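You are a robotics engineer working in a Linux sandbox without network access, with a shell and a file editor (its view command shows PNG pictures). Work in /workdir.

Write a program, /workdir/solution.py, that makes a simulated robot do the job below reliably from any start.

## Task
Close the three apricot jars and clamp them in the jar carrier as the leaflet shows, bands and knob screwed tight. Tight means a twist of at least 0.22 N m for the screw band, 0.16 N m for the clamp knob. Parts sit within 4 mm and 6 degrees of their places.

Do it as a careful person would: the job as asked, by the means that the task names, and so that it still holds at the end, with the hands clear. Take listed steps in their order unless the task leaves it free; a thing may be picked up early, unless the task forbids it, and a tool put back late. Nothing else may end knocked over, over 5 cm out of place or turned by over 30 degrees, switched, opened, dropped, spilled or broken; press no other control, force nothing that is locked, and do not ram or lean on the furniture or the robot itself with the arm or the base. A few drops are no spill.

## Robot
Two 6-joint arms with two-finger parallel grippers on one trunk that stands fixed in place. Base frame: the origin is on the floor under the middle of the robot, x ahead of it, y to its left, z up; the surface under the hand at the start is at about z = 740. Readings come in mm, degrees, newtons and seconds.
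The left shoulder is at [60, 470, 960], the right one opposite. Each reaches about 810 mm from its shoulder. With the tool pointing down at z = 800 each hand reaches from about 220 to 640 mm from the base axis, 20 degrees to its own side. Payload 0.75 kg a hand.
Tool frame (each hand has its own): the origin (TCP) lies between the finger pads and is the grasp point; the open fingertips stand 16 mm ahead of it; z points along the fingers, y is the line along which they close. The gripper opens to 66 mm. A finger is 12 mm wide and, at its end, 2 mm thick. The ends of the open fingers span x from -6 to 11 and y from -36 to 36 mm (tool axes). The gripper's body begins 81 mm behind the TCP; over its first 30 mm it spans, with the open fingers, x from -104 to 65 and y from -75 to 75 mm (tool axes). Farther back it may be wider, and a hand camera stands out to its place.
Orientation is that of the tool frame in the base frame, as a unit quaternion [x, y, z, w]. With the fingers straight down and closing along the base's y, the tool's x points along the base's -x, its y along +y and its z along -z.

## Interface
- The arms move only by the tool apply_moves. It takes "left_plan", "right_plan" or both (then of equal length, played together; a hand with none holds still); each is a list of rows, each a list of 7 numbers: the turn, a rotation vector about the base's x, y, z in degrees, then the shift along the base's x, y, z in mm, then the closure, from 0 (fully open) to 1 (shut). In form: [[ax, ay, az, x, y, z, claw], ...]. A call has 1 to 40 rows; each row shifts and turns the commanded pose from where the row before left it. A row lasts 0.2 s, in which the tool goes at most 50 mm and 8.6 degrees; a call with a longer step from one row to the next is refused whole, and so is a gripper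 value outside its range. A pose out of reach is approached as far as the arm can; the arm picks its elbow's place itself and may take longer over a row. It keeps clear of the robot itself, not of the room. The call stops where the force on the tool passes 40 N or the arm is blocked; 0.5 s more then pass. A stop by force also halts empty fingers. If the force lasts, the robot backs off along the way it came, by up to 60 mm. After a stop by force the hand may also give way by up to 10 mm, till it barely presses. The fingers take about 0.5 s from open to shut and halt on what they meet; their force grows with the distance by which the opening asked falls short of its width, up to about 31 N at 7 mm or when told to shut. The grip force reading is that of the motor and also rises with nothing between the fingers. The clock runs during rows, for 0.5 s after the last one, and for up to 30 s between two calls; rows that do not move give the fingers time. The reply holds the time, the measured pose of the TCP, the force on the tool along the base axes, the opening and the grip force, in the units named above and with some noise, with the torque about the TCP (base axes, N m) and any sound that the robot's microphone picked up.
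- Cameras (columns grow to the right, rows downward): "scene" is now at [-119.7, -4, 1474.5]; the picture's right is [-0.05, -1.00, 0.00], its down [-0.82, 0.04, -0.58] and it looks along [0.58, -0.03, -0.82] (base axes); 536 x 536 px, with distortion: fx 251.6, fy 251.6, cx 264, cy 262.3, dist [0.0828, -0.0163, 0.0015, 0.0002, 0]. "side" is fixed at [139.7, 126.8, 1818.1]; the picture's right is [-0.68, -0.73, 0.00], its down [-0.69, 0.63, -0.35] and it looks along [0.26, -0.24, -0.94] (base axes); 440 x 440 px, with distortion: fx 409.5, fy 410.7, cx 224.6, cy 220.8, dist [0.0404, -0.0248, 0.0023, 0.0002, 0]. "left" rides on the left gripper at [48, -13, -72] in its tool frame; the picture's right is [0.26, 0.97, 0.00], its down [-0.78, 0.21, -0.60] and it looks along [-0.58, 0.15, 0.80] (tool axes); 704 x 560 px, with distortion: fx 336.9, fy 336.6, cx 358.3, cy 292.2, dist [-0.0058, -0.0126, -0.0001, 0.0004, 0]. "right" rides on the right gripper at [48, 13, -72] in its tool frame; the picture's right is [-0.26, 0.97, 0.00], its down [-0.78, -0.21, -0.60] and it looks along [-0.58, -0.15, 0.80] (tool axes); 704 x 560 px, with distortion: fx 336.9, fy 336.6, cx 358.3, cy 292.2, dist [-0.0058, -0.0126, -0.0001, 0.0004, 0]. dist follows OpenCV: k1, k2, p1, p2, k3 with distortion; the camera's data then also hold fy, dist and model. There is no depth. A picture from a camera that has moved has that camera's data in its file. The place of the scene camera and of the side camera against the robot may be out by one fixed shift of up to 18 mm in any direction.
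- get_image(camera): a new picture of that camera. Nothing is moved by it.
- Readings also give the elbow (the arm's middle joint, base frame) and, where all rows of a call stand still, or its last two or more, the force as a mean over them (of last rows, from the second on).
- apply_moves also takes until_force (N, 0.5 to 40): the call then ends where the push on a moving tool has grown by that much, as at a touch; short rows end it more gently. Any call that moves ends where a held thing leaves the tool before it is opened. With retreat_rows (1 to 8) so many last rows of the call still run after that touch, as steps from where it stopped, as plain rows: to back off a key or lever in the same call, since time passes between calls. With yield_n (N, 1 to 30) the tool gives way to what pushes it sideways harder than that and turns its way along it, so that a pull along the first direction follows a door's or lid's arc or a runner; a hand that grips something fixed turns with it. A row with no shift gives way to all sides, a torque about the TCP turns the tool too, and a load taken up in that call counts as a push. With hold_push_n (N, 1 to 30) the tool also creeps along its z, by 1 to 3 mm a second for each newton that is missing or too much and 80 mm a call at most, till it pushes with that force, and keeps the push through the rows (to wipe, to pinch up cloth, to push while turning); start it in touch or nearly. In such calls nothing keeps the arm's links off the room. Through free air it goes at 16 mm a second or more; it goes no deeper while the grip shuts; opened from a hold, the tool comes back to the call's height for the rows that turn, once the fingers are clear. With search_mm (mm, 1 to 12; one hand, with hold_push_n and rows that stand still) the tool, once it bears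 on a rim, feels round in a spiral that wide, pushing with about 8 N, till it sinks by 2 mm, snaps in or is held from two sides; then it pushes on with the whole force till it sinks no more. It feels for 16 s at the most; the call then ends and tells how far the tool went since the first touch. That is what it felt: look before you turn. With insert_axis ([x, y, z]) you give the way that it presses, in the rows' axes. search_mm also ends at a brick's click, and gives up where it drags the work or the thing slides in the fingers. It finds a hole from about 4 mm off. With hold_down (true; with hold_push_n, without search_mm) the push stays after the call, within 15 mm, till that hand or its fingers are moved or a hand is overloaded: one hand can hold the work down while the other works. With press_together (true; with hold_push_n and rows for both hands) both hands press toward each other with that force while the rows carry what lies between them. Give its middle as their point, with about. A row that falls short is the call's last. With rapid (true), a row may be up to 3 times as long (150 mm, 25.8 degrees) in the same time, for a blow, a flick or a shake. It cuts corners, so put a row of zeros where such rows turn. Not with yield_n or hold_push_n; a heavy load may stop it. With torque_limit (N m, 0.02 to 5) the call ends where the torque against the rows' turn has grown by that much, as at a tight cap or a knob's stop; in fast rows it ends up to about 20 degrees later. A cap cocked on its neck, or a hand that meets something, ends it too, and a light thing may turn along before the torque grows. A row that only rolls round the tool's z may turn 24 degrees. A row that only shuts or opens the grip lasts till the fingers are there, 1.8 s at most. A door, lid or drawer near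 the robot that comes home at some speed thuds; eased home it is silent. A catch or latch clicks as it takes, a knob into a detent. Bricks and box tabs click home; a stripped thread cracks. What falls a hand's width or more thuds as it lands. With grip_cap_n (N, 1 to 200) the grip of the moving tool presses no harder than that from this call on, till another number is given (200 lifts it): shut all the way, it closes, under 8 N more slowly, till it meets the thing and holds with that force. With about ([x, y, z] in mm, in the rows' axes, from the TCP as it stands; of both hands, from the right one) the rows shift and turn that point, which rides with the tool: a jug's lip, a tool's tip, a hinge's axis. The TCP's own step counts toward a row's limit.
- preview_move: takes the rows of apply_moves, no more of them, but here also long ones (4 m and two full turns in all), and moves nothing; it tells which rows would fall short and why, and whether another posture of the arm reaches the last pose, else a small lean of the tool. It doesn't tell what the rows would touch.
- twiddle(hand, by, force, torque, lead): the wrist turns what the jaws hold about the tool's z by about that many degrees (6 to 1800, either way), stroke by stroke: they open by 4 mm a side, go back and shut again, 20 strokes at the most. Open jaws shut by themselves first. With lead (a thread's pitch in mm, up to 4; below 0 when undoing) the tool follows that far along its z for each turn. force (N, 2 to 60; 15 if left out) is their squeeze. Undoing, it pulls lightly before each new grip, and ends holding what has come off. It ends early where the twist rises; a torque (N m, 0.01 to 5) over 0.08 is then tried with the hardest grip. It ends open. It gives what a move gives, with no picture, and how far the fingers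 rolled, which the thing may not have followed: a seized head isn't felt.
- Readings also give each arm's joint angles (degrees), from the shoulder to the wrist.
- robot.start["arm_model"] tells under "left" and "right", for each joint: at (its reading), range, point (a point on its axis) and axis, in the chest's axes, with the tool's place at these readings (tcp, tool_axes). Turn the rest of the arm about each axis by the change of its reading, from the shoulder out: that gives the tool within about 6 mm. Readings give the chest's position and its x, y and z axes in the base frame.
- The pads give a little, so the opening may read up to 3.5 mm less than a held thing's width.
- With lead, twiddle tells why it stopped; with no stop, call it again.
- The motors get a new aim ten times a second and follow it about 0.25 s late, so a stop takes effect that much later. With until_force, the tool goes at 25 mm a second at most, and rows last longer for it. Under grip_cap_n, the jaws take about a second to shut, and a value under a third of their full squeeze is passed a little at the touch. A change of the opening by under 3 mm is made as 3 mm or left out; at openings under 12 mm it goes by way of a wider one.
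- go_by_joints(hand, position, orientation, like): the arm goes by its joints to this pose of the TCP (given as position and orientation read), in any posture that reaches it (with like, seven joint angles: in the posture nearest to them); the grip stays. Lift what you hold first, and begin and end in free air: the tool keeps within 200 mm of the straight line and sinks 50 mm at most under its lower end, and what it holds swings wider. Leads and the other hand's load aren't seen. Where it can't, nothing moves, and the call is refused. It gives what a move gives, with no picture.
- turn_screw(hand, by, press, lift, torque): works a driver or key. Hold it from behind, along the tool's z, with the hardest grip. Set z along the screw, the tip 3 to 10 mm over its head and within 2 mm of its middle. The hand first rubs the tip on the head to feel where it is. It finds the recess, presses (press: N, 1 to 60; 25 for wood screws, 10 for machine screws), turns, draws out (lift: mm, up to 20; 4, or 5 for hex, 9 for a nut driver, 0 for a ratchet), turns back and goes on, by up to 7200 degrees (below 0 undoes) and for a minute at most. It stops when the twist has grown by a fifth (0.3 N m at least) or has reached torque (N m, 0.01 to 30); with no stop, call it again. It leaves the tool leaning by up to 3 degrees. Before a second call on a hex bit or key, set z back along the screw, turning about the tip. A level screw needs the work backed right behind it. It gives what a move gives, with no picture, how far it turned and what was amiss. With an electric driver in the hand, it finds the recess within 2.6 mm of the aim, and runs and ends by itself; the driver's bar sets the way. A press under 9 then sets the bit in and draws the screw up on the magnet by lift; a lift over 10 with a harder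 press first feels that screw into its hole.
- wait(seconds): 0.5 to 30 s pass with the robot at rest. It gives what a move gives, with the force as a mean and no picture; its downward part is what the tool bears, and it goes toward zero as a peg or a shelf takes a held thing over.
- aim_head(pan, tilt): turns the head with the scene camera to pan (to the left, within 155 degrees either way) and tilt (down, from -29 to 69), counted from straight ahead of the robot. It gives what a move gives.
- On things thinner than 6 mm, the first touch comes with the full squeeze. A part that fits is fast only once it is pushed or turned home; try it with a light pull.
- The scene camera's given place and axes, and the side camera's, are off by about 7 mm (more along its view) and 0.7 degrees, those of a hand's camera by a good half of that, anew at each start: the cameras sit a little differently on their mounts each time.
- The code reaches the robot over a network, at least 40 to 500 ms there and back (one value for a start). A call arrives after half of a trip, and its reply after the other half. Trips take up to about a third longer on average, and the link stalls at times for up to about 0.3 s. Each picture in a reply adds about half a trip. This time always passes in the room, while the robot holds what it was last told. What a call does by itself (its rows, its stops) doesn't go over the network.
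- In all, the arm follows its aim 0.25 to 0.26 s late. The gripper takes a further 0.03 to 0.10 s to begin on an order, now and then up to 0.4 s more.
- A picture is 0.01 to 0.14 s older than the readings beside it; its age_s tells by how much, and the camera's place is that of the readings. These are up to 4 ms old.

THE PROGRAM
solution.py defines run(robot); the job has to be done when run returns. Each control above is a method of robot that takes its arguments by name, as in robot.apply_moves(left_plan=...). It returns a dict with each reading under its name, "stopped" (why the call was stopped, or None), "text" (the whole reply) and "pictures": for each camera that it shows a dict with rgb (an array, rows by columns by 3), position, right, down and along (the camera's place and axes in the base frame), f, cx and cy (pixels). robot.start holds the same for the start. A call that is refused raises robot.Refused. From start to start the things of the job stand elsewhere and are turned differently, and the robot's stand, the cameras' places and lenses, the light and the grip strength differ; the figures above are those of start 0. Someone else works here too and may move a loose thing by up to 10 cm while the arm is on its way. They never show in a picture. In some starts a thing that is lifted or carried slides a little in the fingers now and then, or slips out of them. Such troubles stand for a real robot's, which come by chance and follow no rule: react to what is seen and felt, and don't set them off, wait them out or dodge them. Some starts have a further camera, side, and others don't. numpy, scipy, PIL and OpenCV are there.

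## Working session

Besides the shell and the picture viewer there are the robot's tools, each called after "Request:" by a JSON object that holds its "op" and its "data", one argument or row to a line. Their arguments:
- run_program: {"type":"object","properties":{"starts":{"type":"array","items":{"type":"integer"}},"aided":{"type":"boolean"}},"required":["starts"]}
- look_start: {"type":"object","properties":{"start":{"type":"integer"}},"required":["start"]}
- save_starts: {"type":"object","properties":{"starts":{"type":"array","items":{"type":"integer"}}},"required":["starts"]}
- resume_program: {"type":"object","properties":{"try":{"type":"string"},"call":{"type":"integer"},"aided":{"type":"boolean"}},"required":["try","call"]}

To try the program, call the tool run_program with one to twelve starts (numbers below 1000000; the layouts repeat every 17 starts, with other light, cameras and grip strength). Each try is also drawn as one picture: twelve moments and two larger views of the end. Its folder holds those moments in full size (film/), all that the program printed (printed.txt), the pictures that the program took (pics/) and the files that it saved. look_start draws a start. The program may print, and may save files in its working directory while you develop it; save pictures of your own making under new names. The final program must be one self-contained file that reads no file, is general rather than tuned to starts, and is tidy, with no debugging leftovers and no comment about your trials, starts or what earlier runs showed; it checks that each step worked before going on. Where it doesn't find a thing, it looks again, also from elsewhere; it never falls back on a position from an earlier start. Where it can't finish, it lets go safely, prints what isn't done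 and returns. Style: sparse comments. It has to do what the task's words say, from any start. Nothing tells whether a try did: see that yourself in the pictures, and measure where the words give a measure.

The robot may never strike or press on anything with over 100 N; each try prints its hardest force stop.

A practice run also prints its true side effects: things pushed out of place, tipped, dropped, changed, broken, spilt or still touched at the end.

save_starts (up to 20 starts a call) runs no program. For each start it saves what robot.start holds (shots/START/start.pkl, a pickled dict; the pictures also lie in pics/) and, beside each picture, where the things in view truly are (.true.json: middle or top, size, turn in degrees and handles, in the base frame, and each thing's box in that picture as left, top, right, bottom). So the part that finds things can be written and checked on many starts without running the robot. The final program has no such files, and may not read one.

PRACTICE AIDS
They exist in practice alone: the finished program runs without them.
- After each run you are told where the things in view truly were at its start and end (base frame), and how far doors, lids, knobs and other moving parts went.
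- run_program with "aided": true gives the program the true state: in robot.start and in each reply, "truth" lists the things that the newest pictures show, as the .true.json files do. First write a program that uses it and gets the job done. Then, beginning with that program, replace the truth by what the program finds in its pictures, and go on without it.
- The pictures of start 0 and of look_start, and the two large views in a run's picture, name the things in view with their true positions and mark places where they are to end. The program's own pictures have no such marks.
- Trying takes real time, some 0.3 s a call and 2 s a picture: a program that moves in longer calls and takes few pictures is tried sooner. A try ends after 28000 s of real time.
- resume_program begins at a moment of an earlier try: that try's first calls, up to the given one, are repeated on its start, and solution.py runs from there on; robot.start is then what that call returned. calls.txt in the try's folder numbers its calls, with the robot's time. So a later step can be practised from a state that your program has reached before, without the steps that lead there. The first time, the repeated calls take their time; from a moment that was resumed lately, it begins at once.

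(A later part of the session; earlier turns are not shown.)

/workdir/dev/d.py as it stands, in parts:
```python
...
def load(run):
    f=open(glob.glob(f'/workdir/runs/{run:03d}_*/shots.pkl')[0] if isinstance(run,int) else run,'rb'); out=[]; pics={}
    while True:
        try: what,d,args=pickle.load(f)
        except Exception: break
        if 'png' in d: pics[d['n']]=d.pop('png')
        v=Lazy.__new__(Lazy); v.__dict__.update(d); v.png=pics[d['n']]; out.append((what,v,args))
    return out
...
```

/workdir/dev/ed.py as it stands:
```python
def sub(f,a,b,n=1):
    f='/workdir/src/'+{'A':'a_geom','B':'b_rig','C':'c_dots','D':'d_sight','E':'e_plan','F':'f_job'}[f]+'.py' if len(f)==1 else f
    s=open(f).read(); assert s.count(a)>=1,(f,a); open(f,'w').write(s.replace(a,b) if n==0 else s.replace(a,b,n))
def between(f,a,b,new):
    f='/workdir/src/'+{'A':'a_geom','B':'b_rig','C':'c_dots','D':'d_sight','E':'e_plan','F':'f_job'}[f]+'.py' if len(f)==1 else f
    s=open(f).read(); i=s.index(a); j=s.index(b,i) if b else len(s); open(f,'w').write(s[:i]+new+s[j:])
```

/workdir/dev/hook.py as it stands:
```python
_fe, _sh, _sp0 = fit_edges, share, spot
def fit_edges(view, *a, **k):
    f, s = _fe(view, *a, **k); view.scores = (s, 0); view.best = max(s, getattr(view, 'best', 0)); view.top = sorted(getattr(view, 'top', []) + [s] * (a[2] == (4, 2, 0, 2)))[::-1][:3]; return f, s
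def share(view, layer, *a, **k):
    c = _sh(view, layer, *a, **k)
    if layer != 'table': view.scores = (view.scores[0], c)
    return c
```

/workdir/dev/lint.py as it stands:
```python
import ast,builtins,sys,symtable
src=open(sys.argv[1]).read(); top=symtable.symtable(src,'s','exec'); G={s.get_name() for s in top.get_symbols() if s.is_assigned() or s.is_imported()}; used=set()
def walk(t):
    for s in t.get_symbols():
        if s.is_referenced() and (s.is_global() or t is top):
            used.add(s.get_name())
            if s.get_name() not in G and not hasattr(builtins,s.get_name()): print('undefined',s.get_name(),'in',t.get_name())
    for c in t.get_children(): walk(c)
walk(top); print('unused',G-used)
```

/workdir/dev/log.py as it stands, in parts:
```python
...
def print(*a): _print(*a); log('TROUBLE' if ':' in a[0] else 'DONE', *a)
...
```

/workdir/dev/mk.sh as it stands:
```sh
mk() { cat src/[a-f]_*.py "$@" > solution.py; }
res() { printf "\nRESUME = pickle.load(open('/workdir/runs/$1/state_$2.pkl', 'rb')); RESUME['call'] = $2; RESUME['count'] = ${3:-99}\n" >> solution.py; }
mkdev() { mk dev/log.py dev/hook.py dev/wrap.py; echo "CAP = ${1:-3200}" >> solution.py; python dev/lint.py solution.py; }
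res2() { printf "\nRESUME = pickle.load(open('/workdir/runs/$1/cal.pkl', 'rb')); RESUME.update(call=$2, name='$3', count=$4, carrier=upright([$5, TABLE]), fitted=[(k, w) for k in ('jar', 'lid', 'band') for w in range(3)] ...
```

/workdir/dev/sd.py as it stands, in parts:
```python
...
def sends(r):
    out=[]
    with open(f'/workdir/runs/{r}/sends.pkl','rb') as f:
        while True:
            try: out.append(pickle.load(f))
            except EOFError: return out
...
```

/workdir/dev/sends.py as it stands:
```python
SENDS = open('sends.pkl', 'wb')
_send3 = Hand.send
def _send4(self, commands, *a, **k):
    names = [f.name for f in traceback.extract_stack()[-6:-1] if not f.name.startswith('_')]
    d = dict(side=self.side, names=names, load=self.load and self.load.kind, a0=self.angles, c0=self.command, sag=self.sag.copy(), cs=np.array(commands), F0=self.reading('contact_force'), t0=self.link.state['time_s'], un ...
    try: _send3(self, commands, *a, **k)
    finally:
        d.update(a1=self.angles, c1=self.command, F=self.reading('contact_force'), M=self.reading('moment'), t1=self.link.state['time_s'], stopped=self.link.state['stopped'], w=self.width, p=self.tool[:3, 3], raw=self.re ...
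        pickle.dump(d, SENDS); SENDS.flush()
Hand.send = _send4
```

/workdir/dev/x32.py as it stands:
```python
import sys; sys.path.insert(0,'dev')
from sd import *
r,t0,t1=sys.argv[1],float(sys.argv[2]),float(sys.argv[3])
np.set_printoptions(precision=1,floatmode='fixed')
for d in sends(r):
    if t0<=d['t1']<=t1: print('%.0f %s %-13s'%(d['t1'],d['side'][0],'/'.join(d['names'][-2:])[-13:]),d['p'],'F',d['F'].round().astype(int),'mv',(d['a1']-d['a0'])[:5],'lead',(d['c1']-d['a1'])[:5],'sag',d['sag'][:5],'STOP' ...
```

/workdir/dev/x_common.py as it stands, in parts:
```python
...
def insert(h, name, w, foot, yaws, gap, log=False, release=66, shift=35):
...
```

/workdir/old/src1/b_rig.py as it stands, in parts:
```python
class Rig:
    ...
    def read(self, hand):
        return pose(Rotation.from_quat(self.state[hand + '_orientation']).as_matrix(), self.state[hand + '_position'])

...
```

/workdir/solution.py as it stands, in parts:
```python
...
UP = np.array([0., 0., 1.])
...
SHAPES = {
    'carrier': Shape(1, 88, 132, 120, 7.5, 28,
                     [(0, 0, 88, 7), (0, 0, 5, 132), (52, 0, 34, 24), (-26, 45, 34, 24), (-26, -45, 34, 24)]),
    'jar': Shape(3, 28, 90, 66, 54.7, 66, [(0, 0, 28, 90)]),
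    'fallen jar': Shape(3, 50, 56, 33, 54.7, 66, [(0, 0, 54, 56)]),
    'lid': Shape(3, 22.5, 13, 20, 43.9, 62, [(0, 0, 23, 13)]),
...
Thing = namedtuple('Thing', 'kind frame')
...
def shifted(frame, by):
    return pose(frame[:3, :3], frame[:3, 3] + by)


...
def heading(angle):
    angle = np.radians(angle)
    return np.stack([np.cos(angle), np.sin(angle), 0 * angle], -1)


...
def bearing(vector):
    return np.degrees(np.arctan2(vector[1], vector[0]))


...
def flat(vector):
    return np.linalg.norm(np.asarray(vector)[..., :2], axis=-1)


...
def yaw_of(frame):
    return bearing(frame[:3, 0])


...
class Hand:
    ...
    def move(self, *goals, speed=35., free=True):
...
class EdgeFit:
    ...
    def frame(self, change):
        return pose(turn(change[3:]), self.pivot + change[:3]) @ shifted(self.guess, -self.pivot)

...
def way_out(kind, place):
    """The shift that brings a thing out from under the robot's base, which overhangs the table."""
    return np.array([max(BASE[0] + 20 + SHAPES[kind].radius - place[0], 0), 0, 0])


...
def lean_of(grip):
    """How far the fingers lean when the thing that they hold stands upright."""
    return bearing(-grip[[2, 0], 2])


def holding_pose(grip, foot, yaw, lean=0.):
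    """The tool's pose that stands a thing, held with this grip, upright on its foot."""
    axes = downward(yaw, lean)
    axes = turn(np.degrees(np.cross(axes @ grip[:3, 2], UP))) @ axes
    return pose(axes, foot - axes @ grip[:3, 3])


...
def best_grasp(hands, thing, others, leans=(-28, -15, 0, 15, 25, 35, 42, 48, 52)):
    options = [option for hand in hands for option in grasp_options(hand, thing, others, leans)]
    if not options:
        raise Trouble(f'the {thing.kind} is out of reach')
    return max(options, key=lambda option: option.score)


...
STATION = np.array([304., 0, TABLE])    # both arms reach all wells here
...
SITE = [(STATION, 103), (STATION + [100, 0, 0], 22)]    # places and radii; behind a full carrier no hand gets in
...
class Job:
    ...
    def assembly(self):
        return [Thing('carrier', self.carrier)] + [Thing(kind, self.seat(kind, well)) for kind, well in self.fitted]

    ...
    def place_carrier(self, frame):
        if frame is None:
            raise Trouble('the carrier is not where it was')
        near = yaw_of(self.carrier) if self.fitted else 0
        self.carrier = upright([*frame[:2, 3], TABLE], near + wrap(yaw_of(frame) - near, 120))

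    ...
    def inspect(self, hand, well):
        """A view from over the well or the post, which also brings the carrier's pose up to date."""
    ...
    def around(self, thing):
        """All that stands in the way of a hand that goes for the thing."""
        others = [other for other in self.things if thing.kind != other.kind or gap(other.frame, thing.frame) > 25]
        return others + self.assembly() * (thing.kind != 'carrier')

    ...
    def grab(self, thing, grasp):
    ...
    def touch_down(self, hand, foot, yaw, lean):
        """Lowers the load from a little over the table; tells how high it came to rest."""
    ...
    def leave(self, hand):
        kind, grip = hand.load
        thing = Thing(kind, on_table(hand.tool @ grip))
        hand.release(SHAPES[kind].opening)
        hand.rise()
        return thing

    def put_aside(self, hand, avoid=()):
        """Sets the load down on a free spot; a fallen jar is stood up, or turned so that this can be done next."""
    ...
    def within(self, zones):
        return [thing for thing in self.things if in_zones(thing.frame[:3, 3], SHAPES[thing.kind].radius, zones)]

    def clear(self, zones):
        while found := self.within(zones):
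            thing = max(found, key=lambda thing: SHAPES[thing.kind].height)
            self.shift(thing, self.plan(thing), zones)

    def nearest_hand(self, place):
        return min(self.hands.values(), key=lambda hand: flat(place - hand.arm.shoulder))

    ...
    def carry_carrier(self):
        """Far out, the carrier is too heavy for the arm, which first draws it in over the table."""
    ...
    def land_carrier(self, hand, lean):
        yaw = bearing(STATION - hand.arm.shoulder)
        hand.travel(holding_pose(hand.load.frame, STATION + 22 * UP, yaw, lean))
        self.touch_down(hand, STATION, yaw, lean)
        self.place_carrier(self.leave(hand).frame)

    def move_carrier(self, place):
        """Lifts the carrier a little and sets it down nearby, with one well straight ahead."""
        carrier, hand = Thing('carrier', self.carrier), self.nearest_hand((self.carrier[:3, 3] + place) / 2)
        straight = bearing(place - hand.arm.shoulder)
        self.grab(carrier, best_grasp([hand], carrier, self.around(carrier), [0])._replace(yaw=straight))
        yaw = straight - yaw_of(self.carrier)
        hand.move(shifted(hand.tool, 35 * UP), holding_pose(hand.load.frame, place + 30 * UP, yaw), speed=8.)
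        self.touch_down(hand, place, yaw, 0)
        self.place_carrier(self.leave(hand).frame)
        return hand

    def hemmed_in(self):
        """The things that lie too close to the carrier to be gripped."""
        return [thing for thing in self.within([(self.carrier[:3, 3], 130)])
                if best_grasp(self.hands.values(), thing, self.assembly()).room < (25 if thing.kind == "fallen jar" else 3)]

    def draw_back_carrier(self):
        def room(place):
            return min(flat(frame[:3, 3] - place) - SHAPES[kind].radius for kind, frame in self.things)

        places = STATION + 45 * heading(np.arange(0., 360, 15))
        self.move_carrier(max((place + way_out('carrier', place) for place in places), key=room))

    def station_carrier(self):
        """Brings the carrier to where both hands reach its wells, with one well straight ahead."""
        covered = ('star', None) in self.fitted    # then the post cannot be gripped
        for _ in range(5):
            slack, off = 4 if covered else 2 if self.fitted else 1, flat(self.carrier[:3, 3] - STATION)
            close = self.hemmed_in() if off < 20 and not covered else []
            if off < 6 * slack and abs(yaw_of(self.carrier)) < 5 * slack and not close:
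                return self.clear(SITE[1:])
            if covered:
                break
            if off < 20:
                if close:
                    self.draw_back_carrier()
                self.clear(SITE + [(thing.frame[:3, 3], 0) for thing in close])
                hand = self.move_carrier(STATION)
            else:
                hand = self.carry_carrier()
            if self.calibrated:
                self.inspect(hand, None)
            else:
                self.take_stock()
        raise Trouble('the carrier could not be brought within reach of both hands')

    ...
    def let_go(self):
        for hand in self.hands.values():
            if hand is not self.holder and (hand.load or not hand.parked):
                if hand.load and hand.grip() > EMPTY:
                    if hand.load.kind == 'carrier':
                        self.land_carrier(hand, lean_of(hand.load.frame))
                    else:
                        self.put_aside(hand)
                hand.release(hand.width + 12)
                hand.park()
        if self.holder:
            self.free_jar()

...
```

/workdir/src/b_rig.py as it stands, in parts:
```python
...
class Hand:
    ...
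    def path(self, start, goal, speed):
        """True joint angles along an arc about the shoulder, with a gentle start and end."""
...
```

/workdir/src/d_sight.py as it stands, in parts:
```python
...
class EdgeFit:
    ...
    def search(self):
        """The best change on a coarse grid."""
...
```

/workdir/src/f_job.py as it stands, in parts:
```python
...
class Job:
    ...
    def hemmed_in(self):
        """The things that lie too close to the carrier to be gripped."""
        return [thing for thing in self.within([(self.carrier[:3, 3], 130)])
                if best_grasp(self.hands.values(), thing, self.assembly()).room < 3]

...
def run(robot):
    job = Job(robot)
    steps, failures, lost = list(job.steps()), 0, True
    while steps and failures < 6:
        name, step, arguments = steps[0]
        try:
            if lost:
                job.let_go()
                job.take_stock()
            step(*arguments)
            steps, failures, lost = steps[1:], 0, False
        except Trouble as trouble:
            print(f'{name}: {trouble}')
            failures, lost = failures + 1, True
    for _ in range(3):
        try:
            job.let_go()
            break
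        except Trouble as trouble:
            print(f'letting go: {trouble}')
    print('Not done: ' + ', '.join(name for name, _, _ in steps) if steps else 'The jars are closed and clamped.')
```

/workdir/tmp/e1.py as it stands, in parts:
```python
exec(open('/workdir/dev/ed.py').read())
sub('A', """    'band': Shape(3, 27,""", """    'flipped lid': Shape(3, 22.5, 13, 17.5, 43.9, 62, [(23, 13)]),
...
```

View /workdir/runs/068_start131/film.png

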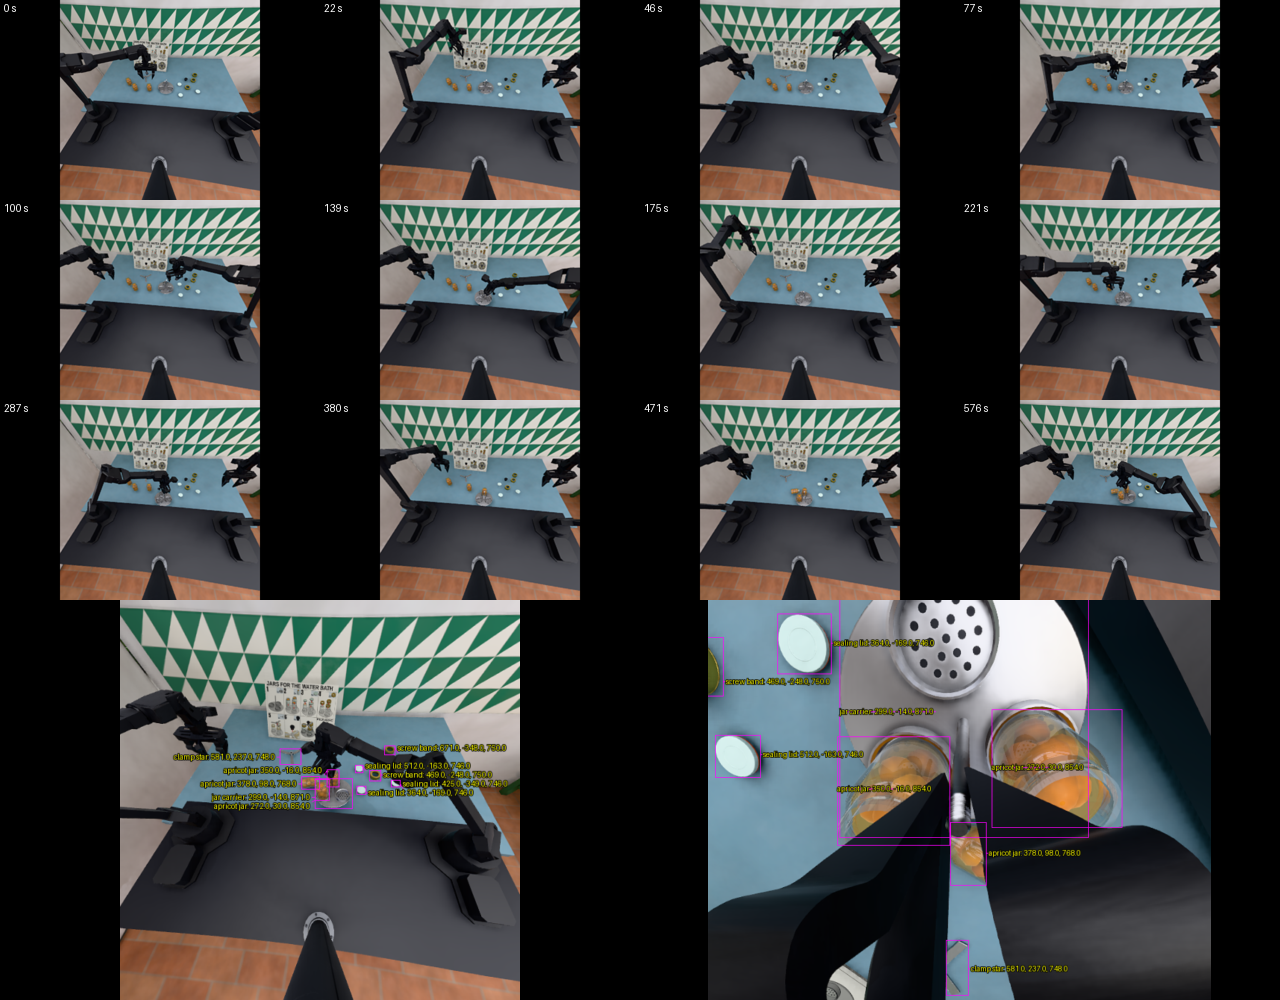

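```bash
cd /workdir; python dev/x32.py 068_start131 535 580 | cut -c1-200; echo; for r in 065_start114 065_start116; do grep -n "setting on jar 1" runs/$r/out.txt | head -1; python - <<EOF
import sys; sys.path.insert(0,'dev')
from sd import *
np.set_printoptions(precision=1,floatmode='fixed')
for d in sends('$r'):
    if d['load']=='carrier': print('%.0f %s %-13s'%(d['t1'],d['side'][0],'/'.join(d['names'][-2:])[-13:]),d['p'],'F',d['F'].round().astype(int),'lead',(d['c1']-d['a1'])[:5])
EOF
done
```

```text
537 r grab/move     [307.6  -0.2 909.3] F [ 1  2  4] mv [-0.2  0.8  2.4  0.0 -2.9] lead [-0.0 -1.1  1.1  0.1 -0.9] sag [-0.0 -0.2  0.3  0.1 -0.2] 
539 r seize/move    [307.1  -0.8 894.9] F [ 2  2  4] mv [ 0.0  0.1  2.7  0.0 -3.2] lead [ 0.3 -0.8  0.6  0.1 -0.3] sag [ 0.0 -0.5  0.7  0.1 -0.4] 
540 r settle/nudge  [305.2  -1.4 894.6] F [  8  12   1] mv [ 0.2  0.0  0.0 -0.0  0.4] lead [ 0.2 -1.8  0.2 -0.1 -0.3] sag [ 0.1 -0.5  0.7  0.1 -0.3] 
542 r seize/move    [304.9  -1.5 860.8] F [ 2  3  4] mv [ 0.0  1.9  3.1 -0.0 -5.0] lead [ 0.0 -0.7  0.6  0.1 -0.8] sag [ 0.1 -0.5  0.7  0.1 -0.3] 
544 r settle/nudge  [304.4  -1.4 859.2] F [-1 -1 -3] mv [ 0.0  0.0  0.3  0.1 -0.4] lead [-0.1 -1.7 -0.1  0.0 -0.5] sag [ 0.1 -0.4  0.7  0.1 -0.5] 
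546 r settle/nudge  [306.0  -0.6 859.2] F [ 5  9 -1] mv [-0.0 -0.0  0.1 -0.3 -0.5] lead [-0.1 -1.7  0.1  0.2 -0.4] sag [ 0.1 -0.4  0.7  0.1 -0.4] 
548 r seize/grip    [305.8  -0.6 859.3] F [-1  0  0] mv [ 0.0 -0.0  0.0  0.0  0.0] lead [-0.1 -1.7  0.1  0.1 -0.5] sag [ 0.0 -0.4  0.7  0.2 -0.4] 
550 r _carrier/move [297.8 -14.7 862.0] F [ -9 -17  -5] mv [ 0.0 -0.5  0.5  0.2  4.2] lead [ 0.0 -1.7  0.2  0.2 -0.4] sag [ 0.0 -0.4  0.7  0.2 -0.4] STOP
552 r let_go/grip   [297.9 -14.6 862.1] F [ -8 -16  -4] mv [-0.0  0.0 -0.1 -0.0  0.1] lead [ 0.1 -1.7  0.3  0.2 -0.5] sag [ 0.0 -0.4  0.7  0.2 -0.4] 
555 r rise/move     [298.7 -13.9 944.1] F [  4   7 -15] mv [  0.0  -0.2 -15.3  -0.2  18.8] lead [ 0.0 -4.3  0.1  0.3 -0.2] sag [ 0.0 -0.4  0.7  0.2 -0.4] 
558 r travel/move   [303.7  -2.4 937.5] F [-3 -4 -8] mv [ 0.1  0.5  0.4  0.0 -4.4] lead [ 0.0 -1.3 -0.5  0.0  0.0] sag [ 0.0  0.0  0.0  0.0  0.0] STOP
559 r let_go/grip   [303.9  -1.9 937.0] F [-1 -2 -6] mv [-0.0  0.0  0.1  0.0 -0.2] lead [ 0.0 -1.3 -0.5 -0.0  0.2] sag [ 0.0  0.0  0.0  0.0  0.0] 
561 r rise/move     [304.4  -1.7 966.0] F [-11 -21 -16] mv [-0.0  0.9 -7.1 -0.1  6.8] lead [ 0.0 -0.9 -1.6  0.1  0.9] sag [ 0.0  0.0  0.0  0.0  0.0] 
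564 r travel/move   [303.3  -4.6 935.3] F [-10 -20 -13] mv [-0.0  0.4  5.4 -0.1 -4.6] lead [ 0.0 -1.3 -0.5  0.0  0.0] sag [ 0.0  0.0  0.0  0.0  0.0] STOP
565 r let_go/grip   [303.2  -4.8 934.8] F [-10 -20 -13] mv [-0.0  0.1 -0.1  0.0  0.2] lead [ 0.0 -1.4 -0.4 -0.0 -0.2] sag [ 0.0  0.0  0.0  0.0  0.0] 
567 r rise/move     [302.9  -4.2 967.3] F [-11 -22 -14] mv [ 0.0  1.4 -8.8  0.1  8.1] lead [-0.0 -1.1 -1.0 -0.1  0.3] sag [ 0.0  0.0  0.0  0.0  0.0] 
569 r travel/move   [302.0  -5.5 926.7] F [-10 -19 -12] mv [ 0.0  0.3  5.9 -0.0 -5.4] lead [ 0.0 -1.3 -0.5  0.0  0.0] sag [ 0.0  0.0  0.0  0.0  0.0] STOP
571 r let_go/grip   [302.0  -5.8 925.8] F [-11 -21 -11] mv [-0.0  0.2 -0.2  0.0  0.2] lead [ 0.0 -1.5 -0.3 -0.0 -0.2] sag [ 0.0  0.0  0.0  0.0  0.0] 
573 r rise/move     [302.1  -4.6 966.3] F [-12 -22 -16] mv [  0.0   3.2 -13.6   0.1  11.5] lead [-0.0 -2.0  0.4 -0.1 -0.5] sag [ 0.0  0.0  0.0  0.0  0.0] 
576 r travel/move   [301.7  -5.8 925.3] F [-11 -22 -14] mv [-0.0  0.5  5.6 -0.0 -4.5] lead [ 0.0 -1.4 -0.5  0.0  0.0] sag [ 0.0  0.0  0.0  0.0  0.0] STOP

15:413 #91 setting on jar 1 call 259
118 r _carrier/move [443.4 -27.4 865.5] F [12 12 -7] lead [ 0.2 -2.2  0.0 -0.0 -0.7]
121 r rise/move     [441.8 -28.6 965.5] F [  2   2 -13] lead [-0.1 -3.0 -1.3 -0.1 -0.4]
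126 r travel/move   [301.6  -7.1 885.4] F [ 1  1 -1] lead [ 0.3 -0.3 -0.7 -0.5 -0.9]
127 r uch_down/move [302.9  -5.0 880.0] F [-3 -8 -3] lead [ 0.3 -0.5 -1.4  0.0 -0.7]
128 r lower/nudge   [301.4  -3.5 876.9] F [-1 -3  0] lead [ 0.2 -0.5 -0.9 -0.3 -0.7]
130 r lower/nudge   [301.1  -4.4 872.3] F [-4 -8 -3] lead [-0.0 -0.6 -1.0 -0.3 -0.8]
132 r lower/nudge   [301.7  -3.8 867.3] F [-3 -4 -1] lead [-0.1 -0.7 -0.9  0.5 -0.7]
133 r lower/nudge   [302.9  -2.6 865.4] F [ 0  1  1] lead [-0.0 -0.6 -0.2  0.7 -0.8]
135 r lower/nudge   [303.2  -2.4 865.2] F [-3 -8 -1] lead [ 0.2 -0.3 -0.9  0.4  0.0]
136 r lower/nudge   [303.6  -0.4 864.5] F [ 2  3  3] lead [ 0.2 -0.3 -0.1 -0.3 -0.3]
137 r leave/release [ 303.0    0.0  864.6] F [-4 -5 -6] lead [ 0.1 -1.3 -0.9 -0.7 -0.5]
255 r _carrier/move [386.1 -17.8 862.6] F [ 3  5 -8] lead [-0.1 -2.7 -0.5 -0.3 -0.5]
258 r rise/move     [385.3 -20.2 967.5] F [  2   4 -12] lead [-0.1 -2.9 -1.3  0.3 -0.1]
262 r travel/move   [301.0  -3.5 884.4] F [ 0  1  0] lead [-0.0 -0.9 -0.2 -0.2 -0.7]
263 r uch_down/move [302.0  -4.1 879.7] F [ 0  0  0] lead [-0.2 -0.7 -0.4  0.1 -0.6]
264 r lower/nudge   [303.0  -2.9 876.2] F [ 0 -1  0] lead [-0.1 -0.8 -0.7  0.6 -0.3]
266 r lower/nudge   [301.7  -2.5 872.3] F [-2 -4 -3] lead [-0.1 -0.9 -0.7 -0.3 -0.2]
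268 r lower/nudge   [302.0  -2.5 868.4] F [-2 -3 -1] lead [ 0.1 -0.9 -0.6 -0.6 -0.5]
269 r lower/nudge   [303.0  -1.0 866.8] F [-3 -4  0] lead [ 0.1 -0.7 -0.7 -0.5  0.0]
271 r lower/nudge   [ 303.0    0.6  866.3] F [ 3  8  2] lead [ 0.0 -0.7 -0.0 -0.5  0.1]
273 r lower/nudge   [ 303.0    0.2  866.5] F [-1 -3  3] lead [-0.2 -0.3 -0.5  0.1  0.3]
274 r leave/release [ 302.9    0.2  866.6] F [ 1  2 -6] lead [-0.0 -1.6 -0.7 -0.3 -0.5]
390 l _carrier/move [ 303.3    1.9  884.1] F [-1  3 -4] lead [-0.0 -1.0 -1.0 -0.0  0.2]
391 l uch_down/move [ 303.5    2.3  874.6] F [ 2 -2 -1] lead [-0.1 -0.8 -0.4  0.2 -0.2]
393 l settle/nudge  [ 302.9    1.5  875.1] F [  2  -1 -12] lead [-0.0 -2.9 -0.6 -0.2 -0.5]
394 l settle/nudge  [ 303.2    0.9  875.9] F [  1  -4 -10] lead [ 0.2 -2.9 -0.6  0.0 -0.6]
396 l lower/nudge   [ 303.8    1.0  872.4] F [-3  6 -2] lead [ 0.0 -0.9 -0.7  0.3 -0.5]
397 l lower/nudge   [304.8  -0.5 870.6] F [ 0  2 -2] lead [ 0.0 -0.7 -0.6  0.0 -0.2]
399 l lower/nudge   [ 304.1    0.6  867.4] F [ 0  2 -4] lead [ 0.0 -0.9 -0.7 -0.1 -0.1]
401 l lower/nudge   [ 304.0    0.5  863.0] F [ 10 -19  -8] lead [ 0.0 -2.9 -0.3  0.1 -0.3]
402 l lower/nudge   [ 304.1    0.7  859.2] F [-8 15 -5] lead [-0.0 -1.0 -0.6 -0.0 -0.5]
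404 l lower/nudge   [ 303.6    0.3  858.7] F [-6 14  1] lead [-0.0 -0.6 -0.6  0.2 -0.6]
406 l lower/nudge   [ 303.7    0.2  858.7] F [-8 14  4] lead [ 0.2 -0.4 -0.6 -0.0 -0.8]
406 l leave/release [ 304.4    0.7  859.2] F [ 1 -4 -5] lead [-0.1 -1.9 -0.6  0.2 -0.4]
19:370 #71 setting on jar 1 call 229
198 r _carrier/move [486.0 -73.1 865.3] F [11 10 -7] lead [ 0.0 -2.1 -0.1  2.8 -0.3]
202 r rise/move     [481.9 -74.0 960.7] F [  1   3 -14] lead [-0.1 -2.9 -1.4 -0.4 -0.4]
207 r travel/move   [300.0  -7.3 882.7] F [ 1  1  0] lead [-0.0 -0.7 -0.3  0.3 -1.1]
208 r uch_down/move [302.9  -8.3 878.1] F [ 0  2  0] lead [-0.1 -0.7 -0.4 -0.2 -0.8]
209 r lower/nudge   [302.1  -7.7 874.8] F [ 0 -1  1] lead [ 0.0 -0.7 -0.8  0.9 -0.7]
211 r lower/nudge   [301.9  -6.6 872.7] F [ 0  1  0] lead [-0.2 -0.7 -0.8 -0.4 -0.5]
213 r lower/nudge   [302.3  -7.7 869.2] F [-3 -2 -2] lead [-0.1 -0.7 -0.8  0.4 -0.4]
214 r lower/nudge   [302.1  -6.8 866.2] F [-1 -1 -1] lead [-0.2 -0.8 -0.7 -0.5 -0.6]
216 r lower/nudge   [303.0  -7.1 864.8] F [-1 -4  1] lead [-0.1 -0.6 -0.8 -0.4 -0.5]
218 r lower/nudge   [301.6  -5.7 864.6] F [-1 -2  1] lead [-0.1 -0.5 -0.8  0.8 -0.0]
219 r lower/nudge   [300.9  -4.9 864.0] F [-2 -1  4] lead [-0.3 -0.3 -0.7  0.7  0.1]
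220 r leave/release [300.0  -4.8 863.4] F [ 3  4 -7] lead [ 0.0 -1.5 -0.8  0.7 -0.7]
353 l _carrier/move [ 303.1    0.7  885.0] F [-6 12 -5] lead [-0.2 -1.0 -0.8  0.2 -0.3]
354 l uch_down/move [ 303.7    0.2  875.4] F [ 5 -8 -3] lead [-0.2 -1.6 -0.5  0.1 -0.1]
356 l lower/nudge   [ 303.0    0.6  869.2] F [-6 11 -4] lead [-0.2 -0.9 -0.8 -0.0 -0.3]
357 l lower/nudge   [303.3  -0.8 864.2] F [-4  7 -3] lead [-0.1 -0.8 -0.8 -0.0 -0.0]
359 l lower/nudge   [304.6  -1.1 860.5] F [-7 13 -3] lead [-0.1 -0.8 -0.5  0.0 -0.1]
360 l lower/nudge   [304.9  -1.0 860.4] F [  9 -15  -4] lead [-0.3 -2.2 -0.2  0.1 -0.2]
362 l lower/nudge   [305.0  -1.1 860.3] F [ 2 -2 10] lead [-0.3 -0.0 -0.7 -0.0 -0.3]
363 l leave/release [304.9  -1.0 860.4] F [ 2 -3 -4] lead [-0.1 -1.6 -0.7  0.0 -0.1]
```

```bash
cd /workdir; grep -H "the carrier is not where it was\|carrier moved" runs/0[456]*/printed.txt | sed 's/printed.txt//' | cut -c1-110; echo; for f in runs/0[56]*/out.txt; do awk -v f=$f '/setting on jar 2 call/{s=1} s&&/(turn_carrier|carry_carrier)/{print f, $0; exit}' $f; done | cut -c1-170
```

```text
runs/041_start0/:setting up the carrier: the carrier is not where it was
runs/041_start16/:setting up the carrier: the carrier is not where it was
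runs/043_start22/:setting up the carrier: the carrier is not where it was
runs/046_start25/:setting up the carrier: the carrier moved while it was measured
runs/048_start14/:prepare: the carrier is not where it was
runs/048_start2/:prepare: the carrier is not where it was
runs/049_start37/:setting up the carrier: the carrier is not where it was
runs/049_start37/:setting up the carrier: the carrier is not where it was
runs/049_start37/:setting up the carrier: the carrier is not where it was
runs/049_start38/:setting up the carrier: the carrier is not where it was
runs/049_start39/:setting up the carrier: the carrier is not where it was
runs/049_start39/:setting up the carrier: the carrier is not where it was
runs/049_start39/:setting up the carrier: the carrier is not where it was
runs/049_start39/:setting up the carrier: the carrier is not where it was
runs/051_start13296/:setting up the carrier: the carrier moved while it was measured
runs/053_start61/:setting up the carrier: the carrier is not where it was
runs/053_start65/:setting on jar 1: the carrier is not where it was
runs/053_start67/:setting up the carrier: the carrier is not where it was
runs/055_start68/:setting on jar 1: the carrier is not where it was
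runs/055_start69/:setting on jar 1: the carrier is not where it was
runs/055_start70/:setting on jar 1: the carrier is not where it was
runs/055_start71/:setting on jar 1: the carrier is not where it was
runs/055_start72/:setting on jar 1: the carrier is not where it was
runs/055_start73/:setting on jar 1: the carrier is not where it was
runs/055_start74/:setting on jar 1: the carrier is not where it was
runs/055_start75/:setting on jar 1: the carrier is not where it was
runs/055_start76/:setting up the carrier: the carrier is not where it was
runs/055_start76/:setting on jar 1: the carrier is not where it was
runs/055_start77/:setting on jar 1: the carrier is not where it was
runs/055_start78/:setting on jar 1: the carrier is not where it was
runs/055_start79/:setting on jar 1: the carrier is not where it was
runs/060_start100/:setting on jar 1: the carrier is not where it was
runs/065_start121/:setting up the carrier: the carrier is not where it was
runs/066_start134/:setting up the carrier: the carrier moved while it was measured

runs/056_start82/out.txt 1710 #193 c station_carrier/turn_carrier/grab [-1.9 -1.3 -0.2 -0.1 -0.  -2.4] 88
```

```bash
cd /workdir; awk '$1>=1640 && $1<=1800' runs/056_start82/out.txt | cut -c1-170; cat runs/056_start82/printed.txt; ls runs/056_start82; python dev/x32.py 056_start82 1708 1760 | cut -c1-170; echo; for r in runs/065_start*; do grep -h " c .*inspect" $r/out.txt | tail -n +4 | python -c "
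import sys,re,numpy as np
a=np.array([[float(x) for x in re.search(r'\[(.*?)\]',l).group(1).split()] for l in sys.stdin]); c=np.cumsum(a,0); print('$r', np.hypot(c[:,0],c[:,1]).max().round(1), np.abs(c[:,5]).max().round(1))"; done
```

```text
1641 #187 c fit/put_on/offer [ 0.2  0.2 -1.5  0.1 -0.3  0.1] 93
1642 #188 m knob offer [-0.   0.3 -0.2  0.5  0.2  0.2] [ 98.5 100. ]
1644 #189 m knob offer [ 0.4  0.3 -0.2  0.4 -0.9 -0.8] [ 96.6 100. ]
1670 #190 m knob put_on/set_on [ 0.8  0.1 -0.2  0.4 -2.2  0.7] [ 79.7 100. ]
1678 #190 stroke 272 0.01
1680 #190 pull 894.6 0.8
1681 #190 pull 894.6 -2.1
1682 #190 pull 894.8 -3.2
1683 #190 pull 894.5 -6.6
1685 #190 pull 894.5 -7.1
1686 #190 pull 894.6 -5.9
1687 #190 pull 894.7 -9.8
1688 #190 pull 894.6 -9.1
1690 #190 pull 894.8 -13.1
1701 #191 c fit/find_in_carrier/inspect [-5.3 -4.7 -0.6 -0.1  0.2  9.3] 63
1701 #191 m knob fit/inspect [-3.  -1.2 -2.3 -0.6 -0.1 -8. ] [98.7 92.8]
1701 #191 sits knob [-3.  -1.2  4.2 -0.6 -0.1 -8. ] 
1701 #191 tightening the knob call 1005
1710 #193 c station_carrier/turn_carrier/grab [-1.9 -1.3 -0.2 -0.1 -0.  -2.4] 88
1713 #193 force 38 settle/move/_send4/_send2 
1714 #193 force 38 settle/move/_send4/_send2 
1716 #193 force 8 settle/move/_send4/_send2 stopped in row 3 (left hand): the force on the tool passed its limit at 44 N (the readings
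1716 #193 TROUBLE tightening the knob: the left arm was stopped in row 3 (left hand): the force on the tool passed its limit at 44 N (the readings are from after the stop
1763 #207 found [299.7  -1.4] 11 [[73.6 72.5 36.4]]
1763 #207 stock 
1763 #207 tightening the knob call 1050
1780 #209 c station_carrier/turn_carrier/grab [ 0.8  0.  -1.4 -0.  -0.2  0.2] 90
1782 #209 force 30 settle/move/_send4/_send2 
1784 #209 force 34 settle/move/_send4/_send2 
1785 #209 force 7 settle/move/_send4/_send2 stopped in row 3 (right hand): the force on the tool passed its limit at 43 N (the reading
1785 #209 TROUBLE tightening the knob: the right arm was stopped in row 3 (right hand): the force on the tool passed its limit at 43 N (the readings are from after the st
tightening the knob: the left arm was stopped in row 3 (left hand): the force on the tool passed its limit at 44 N (the readings are from after the stop)
tightening the knob: the right arm was stopped in row 3 (right hand): the force on the tool passed its limit at 43 N (the readings are from after the stop)
tightening the knob: the left arm was stopped in row 3 (left hand): the force on the tool passed its limit at 40 N (the readings are from after the stop)
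tightening the knob: the left arm was stopped in row 3 (left hand): the force on the tool passed its limit at 40 N (the readings are from after the stop)
tightening the knob: the right arm was stopped in row 3 (right hand): the force on the tool passed its limit at 40 N (the readings are from after the stop)
tightening the knob: the left arm was stopped in row 3 (left hand): the force on the tool passed its limit at 40 N (the readings are from after the stop)
Not done: tightening the knob
calls.txt
film
film.png
out.txt
pics
printed.txt
sends.pkl
shots.pkl
solution.py
state_1005.pkl
state_1050.pkl
state_1095.pkl
state_1141.pkl
state_1187.pkl
state_1233.pkl
state_210.pkl
state_250.pkl
state_291.pkl
state_343.pkl
state_381.pkl
state_420.pkl
state_460.pkl
state_504.pkl
state_561.pkl
state_627.pkl
state_67.pkl
state_691.pkl
state_779.pkl
state_867.pkl
state_930.pkl
1709 l travel/move   [ 296.5    0.2  928.3] F [-6 13 -1] mv [-53.8  60.5 -62.9  -0.3   2.6] lead [ 0.3  0.2 -2.0  0.1  0.9] sag [ 0.0  0.0  0.0  0.0  0.0] 
1710 l grab/move     [ 298.6    1.7  914.1] F [ 2 -6 13] mv [ 0.2  0.5  1.8  0.2 -2.2] lead [ 0.5  0.6 -0.8  0.1 -0.1] sag [ 0.2  0.2 -0.4  0.0  0.4] 
1712 l seize/move    [ 299.4    0.2  913.9] F [-6 12 24] mv [ 0.0 -0.3  0.6 -0.1 -1.2] lead [ 0.2  2.0 -0.1 -0.1 -1.5] sag [ 0.3  0.6 -0.6 -0.0  0.2] 
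1713 l settle/move   [300.2  -1.1 913.9] F [-14  25  26] mv [-0.0  0.3 -0.5  0.1  0.2] lead [ 0.1  2.1  0.8  0.2 -2.1] sag [ 0.3  1.0 -0.3  0.0 -0.2] 
1714 l settle/move   [300.4  -1.6 914.0] F [-8 16 34] mv [-0.0 -0.0 -0.0  0.0 -0.1] lead [ 0.1  2.3  1.2 -0.0 -2.3] sag [ 0.2  1.2  0.1  0.0 -0.6] 
1716 l settle/move   [300.2  -0.7 914.3] F [-3  7 -2] mv [ 0.0 -0.4  0.6 -0.0 -0.4] lead [ 0.2 -0.1  0.0  0.0 -1.0] sag [ 0.2  1.2  0.5  0.0 -1.0] STOP
1717 l et_go/release [300.6  -1.6 914.4] F [ 1 -1  2] mv [ 0.0  0.0 -0.0 -0.0 -0.3] lead [ 0.2 -0.1  0.1  0.0 -0.7] sag [ 0.2  1.2  0.5  0.0 -1.0] 
1718 l release/grip  [300.6  -1.5 916.4] F [-6 10 -2] mv [-0.0 -0.0 -0.3  0.0  0.5] lead [ 0.2 -0.0  0.4  0.0 -1.2] sag [ 0.2  1.2  0.5  0.0 -1.0] 
1723 l survey/grip   [  288.9   432.6  1010.6] F [ 6  0  2] mv [ 0.0 -0.4  0.3 -0.0 -0.0] lead [ 0.2 -0.6 -0.1 -0.2 -0.0] sag [ 0.0  0.0  0.0  0.0  0.0] 
1725 l travel/move   [  241.0   485.4  1069.9] F [ 1 -1 -5] mv [ 14.5 -10.6  -4.0  -0.3  14.4] lead [-0.1 -0.4 -1.0 -0.1  0.3] sag [ 0.0  0.0  0.0  0.0  0.0] 
1727 l travel/move   [  440.0   465.5  1070.7] F [-10   1  -5] mv [ -5.2  41.4 -40.0  -0.8   3.8] lead [-0.3 -0.0 -1.0 -0.2 -0.1] sag [-0.1  0.1 -0.1  0.1  0.1] 
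1730 l travel/move   [  552.4   410.0  1068.9] F [-12   0  -4] mv [ -4.3  15.7 -22.2  -5.3  -6.5] lead [-0.2 -0.3 -0.9 -0.3 -0.1] sag [-0.1  0.2 -0.1  0.0 -0.1] 
1733 l travel/move   [  535.7   210.0  1070.8] F [-14   6  -5] mv [-22.1   7.4 -11.9   0.6  -1.4] lead [-0.2 -0.3 -0.5  0.1 -0.6] sag [-0.1  0.1 -0.1 -0.1  0.0] 
1736 l travel/move   [  360.6   295.0  1069.6] F [ 8 -5  2] mv [ -1.7 -30.7  43.8   2.3   4.0] lead [-0.0 -1.1 -0.4 -0.1  0.3] sag [-0.1  0.0  0.1 -0.1 -0.2] 
1739 l travel/move   [  401.4   175.8  1068.1] F [-10   8  -6] mv [-11.6  23.0 -31.6   1.2  10.0] lead [-0.3  0.1 -1.7  0.2  0.6] sag [ 0.0  0.2 -0.1 -0.2 -0.1] 
1741 l travel/move   [  254.4    68.7  1067.7] F [  7 -13   5] mv [-24.3  -5.1   7.8   2.1  -7.4] lead [ 0.1 -1.5 -1.1  0.1  0.6] sag [-0.1  0.3 -0.4 -0.1  0.2] 
1745 r survey/grip   [ 289.4 -433.4 1010.6] F [-1 -1 -1] mv [ 0.0  0.0  0.0  0.0  0.0] lead [-0.0 -0.6 -0.2 -0.0 -0.2] sag [ 0.0  0.0  0.0  0.0  0.0] 
1747 r travel/move   [ 241.1 -523.3 1069.0] F [ 0  0 -6] mv [-25.6  -8.9  -4.9   0.1  14.1] lead [-0.6 -0.6 -1.1  0.0  0.2] sag [ 0.0  0.0  0.0  0.0  0.0] 
1750 r travel/move   [ 438.9 -506.4 1070.9] F [-12   1  -6] mv [ 10.8  39.9 -39.3   0.3   4.3] lead [ 0.1  0.2 -1.4  0.2  0.1] sag [-0.2  0.0 -0.1  0.0 -0.0] 
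1753 r travel/move   [ 552.9 -451.3 1068.1] F [-15   1  -6] mv [  4.9  16.0 -22.4   6.9  -5.2] lead [ 0.1 -0.6 -0.6  0.3 -0.5] sag [-0.1  0.2 -0.3  0.0 -0.0] 
1755 r travel/move   [ 535.6 -247.1 1069.7] F [-10  -3  -2] mv [23.2  2.7 -3.9 -0.3 -5.1] lead [-0.4 -0.6 -0.4  0.4 -0.7] sag [-0.1 -0.0 -0.0  0.1 -0.2] 
1758 r travel/move   [ 362.9 -336.6 1071.7] F [ 10   3   3] mv [ -0.6 -29.4  39.4  -3.8   6.5] lead [ 0.0 -1.4  0.3 -0.2 -0.0] sag [-0.3 -0.2  0.2  0.1 -0.4] 

runs/065_start114 1.4 0.8
runs/065_start115 2.1 0.2
runs/065_start116 1.4 0.4
runs/065_start117 1.5 0.3
runs/065_start118 0.8 0.3
runs/065_start119 3.7 1.4
runs/065_start120 2.4 0.4
runs/065_start121 3.3 1.9
runs/065_start122 2.2 0.4
runs/065_start123 1.2 0.3
runs/065_start124 1.7 0.3
runs/065_start125 1.3 0.9
```

```bash
cd /workdir; python - <<'EOF'
exec(open('dev/ed.py').read())
between('F',"    def move_carrier(self, place):","            if self.calibrated:\n                self.inspect(hand, None)",'''    def move_carrier(self, place):
        """Sets the carrier nearby, with one well straight ahead; with jars in it, it is too heavy to be lifted."""
        carrier, hand = Thing('carrier', self.carrier), self.nearest_hand((self.carrier[:3, 3] + place) / 2)
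        straight = bearing(place - hand.arm.shoulder)
        self.grab(carrier, best_grasp([hand], carrier, self.around(carrier), [0])._replace(yaw=straight))
        yaw = straight - yaw_of(self.carrier)
        if self.fitted:
            hand.move(holding_pose(hand.load.frame, place + 4 * UP, yaw), speed=5.)
        else:
            hand.move(shifted(hand.tool, 35 * UP), holding_pose(hand.load.frame, place + 30 * UP, yaw), speed=8.)
            self.touch_down(hand, place, yaw, 0)
        self.place_carrier(self.leave(hand).frame)
        return hand

    def hemmed_in(self):
        """The things that lie too close to the carrier to be gripped."""
        return [thing for thing in self.within([(self.carrier[:3, 3], 130)])
                if best_grasp(self.hands.values(), thing, self.assembly()).room < 3]

    def draw_back_carrier(self):
        def room(place):
            return min(flat(frame[:3, 3] - place) - SHAPES[kind].radius for kind, frame in self.things)

        places = self.carrier[:3, 3] + 45 * heading(np.arange(0., 360, 15))
        self.move_carrier(max((place + way_out('carrier', place) for place in places), key=room))

    def station_carrier(self):
        """Brings the carrier to where both hands reach its wells, with one well straight ahead."""
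        covered = ('star', None) in self.fitted    # then the post cannot be gripped
        for _ in range(5):
            slack, off = 4 if covered else 2 if self.fitted else 1, flat(self.carrier[:3, 3] - STATION)
            near = off < 20 or self.fitted
            close = self.hemmed_in() if near and not covered else []
            if off < 6 * slack and abs(yaw_of(self.carrier)) < 5 * slack and not close:
                return self.clear(SITE[1:])
            if covered:
                break
            if close:
                self.draw_back_carrier()
            if near:
                self.clear(SITE + [(thing.frame[:3, 3], 0) for thing in close])
            hand = self.move_carrier(STATION) if near else self.carry_carrier()
''')
sub('F',"""                    if hand.load.kind == 'carrier':
                        self.land_carrier(hand, lean_of(hand.load.frame))
                    else:
                        self.put_aside(hand)
""","""                    if hand.load.kind != 'carrier':
                        self.put_aside(hand)
                    elif not self.fitted:
                        self.land_carrier(hand, lean_of(hand.load.frame))
""")
EOF
. dev/mk.sh; mk; python dev/lint.py solution.py; mk dev/log.py dev/hook.py dev/wrap.py dev/sends.py; sed -i 's/failures < 6/failures < 2/; s/self.assembly()).room < 3\]/self.assembly()).room < (25 if thing.kind == "fallen jar" else 3)]/' solution.py; res2 066_start131 268 'setting on jar 3' 2 '305.5, -1.5' 2 ""
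```

```text
unused {'_', 'run'}
```

Request:
{"op": "resume_program", "data": {
  "try": "066_start131",
  "call": 268
}}

```text
start 131: the program ran to its end; ended at 727 s after 148 calls; force stops 0; side effects: none; picture: runs/069_start131/film.png
truly, at the start (base frame, mm): jar carrier middle [454.0, -11.0, 806.0], turned -87.0 degrees; apricot jar middle [409.0, 164.0, 785.0], turned 122.0 degrees; sealing lid middle [425.0, -349.0, 746.0], turned 48.0 degrees; apricot jar middle [399.0, 316.0, 785.0], turned -79.0 degrees; sealing lid middle [512.0, -163.0, 746.0], turned 47.0 degrees; apricot jar middle [469.0, 400.0, 785.0], turned 171.0 degrees; sealing lid middle [364.0, -169.0, 746.0], turned -64.0 degrees; clamp star middle [581.0, 237.0, 748.0], turned 103.0 degrees; screw band middle [671.0, -348.0, 750.0], turned -25.0 degrees; screw band middle [469.0, -248.0, 750.0], turned -111.0 degrees; screw band middle [582.0, -321.0, 750.0], turned 153.0 degrees; clamp knob middle [587.0, -238.0, 754.0], turned -166.0 degrees
truly, at the end (base frame, mm): jar carrier middle [297.0, -28.0, 806.0], turned -77.0 degrees; apricot jar middle [413.0, 225.0, 785.0], turned -98.0 degrees; sealing lid middle [425.0, -349.0, 746.0], turned 48.0 degrees; apricot jar middle [341.0, -34.0, 789.0], turned -33.0 degrees; sealing lid middle [512.0, -163.0, 746.0], turned 47.0 degrees; apricot jar middle [263.0, 10.0, 793.0], turned 128.0 degrees; sealing lid middle [364.0, -169.0, 746.0], turned -64.0 degrees; clamp star middle [581.0, 237.0, 748.0], turned 103.0 degrees; screw band middle [671.0, -348.0, 750.0], turned -25.0 degrees; screw band middle [469.0, -248.0, 750.0], turned -111.0 degrees; screw band middle [582.0, -321.0, 750.0], turned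 153.0 degrees; clamp knob middle [587.0, -238.0, 754.0], turned -166.0 degrees
setting on jar 3: the carrier is not where it was
setting on jar 3: the carrier is not where it was
Not done: setting on jar 3, setting on lid 1
```

```bash
cd /workdir; cat runs/069_start131/out.txt | cut -c1-200; python dev/x32.py 069_start131 544 560 | cut -c1-160; ls runs/069_start131/pics | tr '\n' ' '
```

```text
518 #14 found [305.8  -0.9] 0 [[72.1 71.8 70.9]]
518 #14 stock l(508,-167) l(359,-171) s(595,236) k(581,-241) l(419,-351) b(464,-250) b(665,-352) b(576,-324) f(376,92)
518 #14 setting on jar 3 call 307
536 #16 c draw_back_carrier/move_carrier/grab [ 0.1  0.   0.2  0.1 -0.2  0.2] 86
561 #18 m fallen jar shift/pick/grab [ 0.6 -1.  -1.7  0.   0.  -0.5] [78.2 26. ]
578 #19 m fallen jar pick [ 0.1  0.2  1.2 -0.4 -0.1  0.2] [ 79.4 100. ]
588 #20 m jar clear/shift/put_aside [ 0.  -0.1 -0.  -0.1  0.2 -0. ] [ 78.2 100. ]
591 #21 m jar put_aside/touch_down [ 0.2 -0.1  0.1 -0.1 -0.2 -0. ] [ 79.8 100. ]
618 #23 c station_carrier/move_carrier/grab [ 4.5  8.4  0.3  0.2 -0.3  4.4] 81
634 #24 NONE carrier fit/station_carrier/inspect 0.22538079925181104
634 #24 TROUBLE setting on jar 3: the carrier is not where it was
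687 #38 found [294.9 -29.9] 12 [[69.3 68.8 44. ]]
687 #38 stock l(359,-172) b(576,-324) l(508,-165) k(581,-241) b(665,-352) l(419,-351) s(595,236) j(411,220) b(464,-250)
687 #38 setting on jar 3 call 398
705 #40 c station_carrier/move_carrier/grab [-0.2 -0.3  0.4  0.1 -0.2  0.4] 85
721 #41 NONE carrier fit/station_carrier/inspect 0.1535278683367467
721 #41 TROUBLE setting on jar 3: the carrier is not where it was
727 #41 TROUBLE Not done: setting on jar 3, setting on lid 1
727 #41 end cpu 31 MB 213
545 r _carrier/move [281.0 -38.0 862.8] F [ 8 18 -6] mv [ 0.4 -9.0 15.7  0.3 -6.9] lead [-0.2 -2.4  0.1 -0.0  0.3] sag [ 0.2 -0.4  0.7  0.0 -0.6] 
546 r leave/release [281.2 -37.5 862.7] F [ 6  9 -3] mv [ 0.0 -0.1  0.2 -0.0 -0.4] lead [ 0.2 -1.5 -0.2  0.1  0.2] sag [ 0.2 -0.4  0.4  0.0 -0.2] 
548 r release/grip  [280.3 -37.2 862.8] F [ 4  7 -1] mv [-0.0 -0.0  0.0  0.3  0.0] lead [ 0.2 -1.5 -0.2 -0.3  0.2] sag [ 0.2 -0.4  0.4  0.0 -0.2] 
550 r rise/move     [279.4 -38.3 932.0] F [ 1  2 -5] mv [ 0.0 -5.0 -5.5  0.0 10.1] lead [ 0.2 -1.8 -1.1  0.0  0.4] sag [ 0.2 -0.4  0.4  0.0 -0.2] 
554 l grab/grip     [  288.6   433.3  1010.5] F [ 1  0  0] mv [-0.0 -0.0 -0.0  0.0  0.0] lead [-0.0 -0.2 -0.5  0.0  0.0] sag [ 0.0  0.0  0.0  0.0  0.0] 
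558 l travel/move   [ 380.8   71.0  929.4] F [-13  16  -4] mv [-44.5  72.8 -83.9   6.5  27.1] lead [ 0.1 -0.2 -1.2  0.3  0.4] sag [ 0.0  0.0  0.0  0.0  0.0] 
322_left.json 322_left.png 324_left.json 324_left.png 326_left.json 326_left.png 329_left.json 329_left.png 331_left.json 331_left.png 333_left.json 333_left.png 335_left.json 335_left.png 339_right.json 339_right.png 341_right.json 341_right.png 343_right.json 343_right.png 345_right.json 345_right.png 348_right.json 348_right.png 350_right.json 350_right.png 352_right.json 352_right.png 355_right.json 355_right.png 357_right.json 357_right.png 369_left.json 369_left.png 371_left.json 371_left.png 381_left.json 381_left.png 384_left.json 384_left.png 386_left.json 386_left.png 400_right.json 400_right.png 402_right.json 402_right.png 413_right.json 413_right.png 419_left.json 419_left.png 421_left.json 421_left.png 423_left.json 423_left.png 425_left.json 425_left.png 427_left.json 427_left.png 429_left.json 429_left.png 431_left.json 431_left.png 436_right.json 436_right.png 438_right.json 438_right.png 440_right.json 440_right.png 442_right.json 442_right.png 444_right.json 444_right.png 446_right.json 446_right.png 448_right.json 448_right.png 452_right.json 452_right.png 454_right.json 454_right.png 464_right.json 464_right.png 
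```

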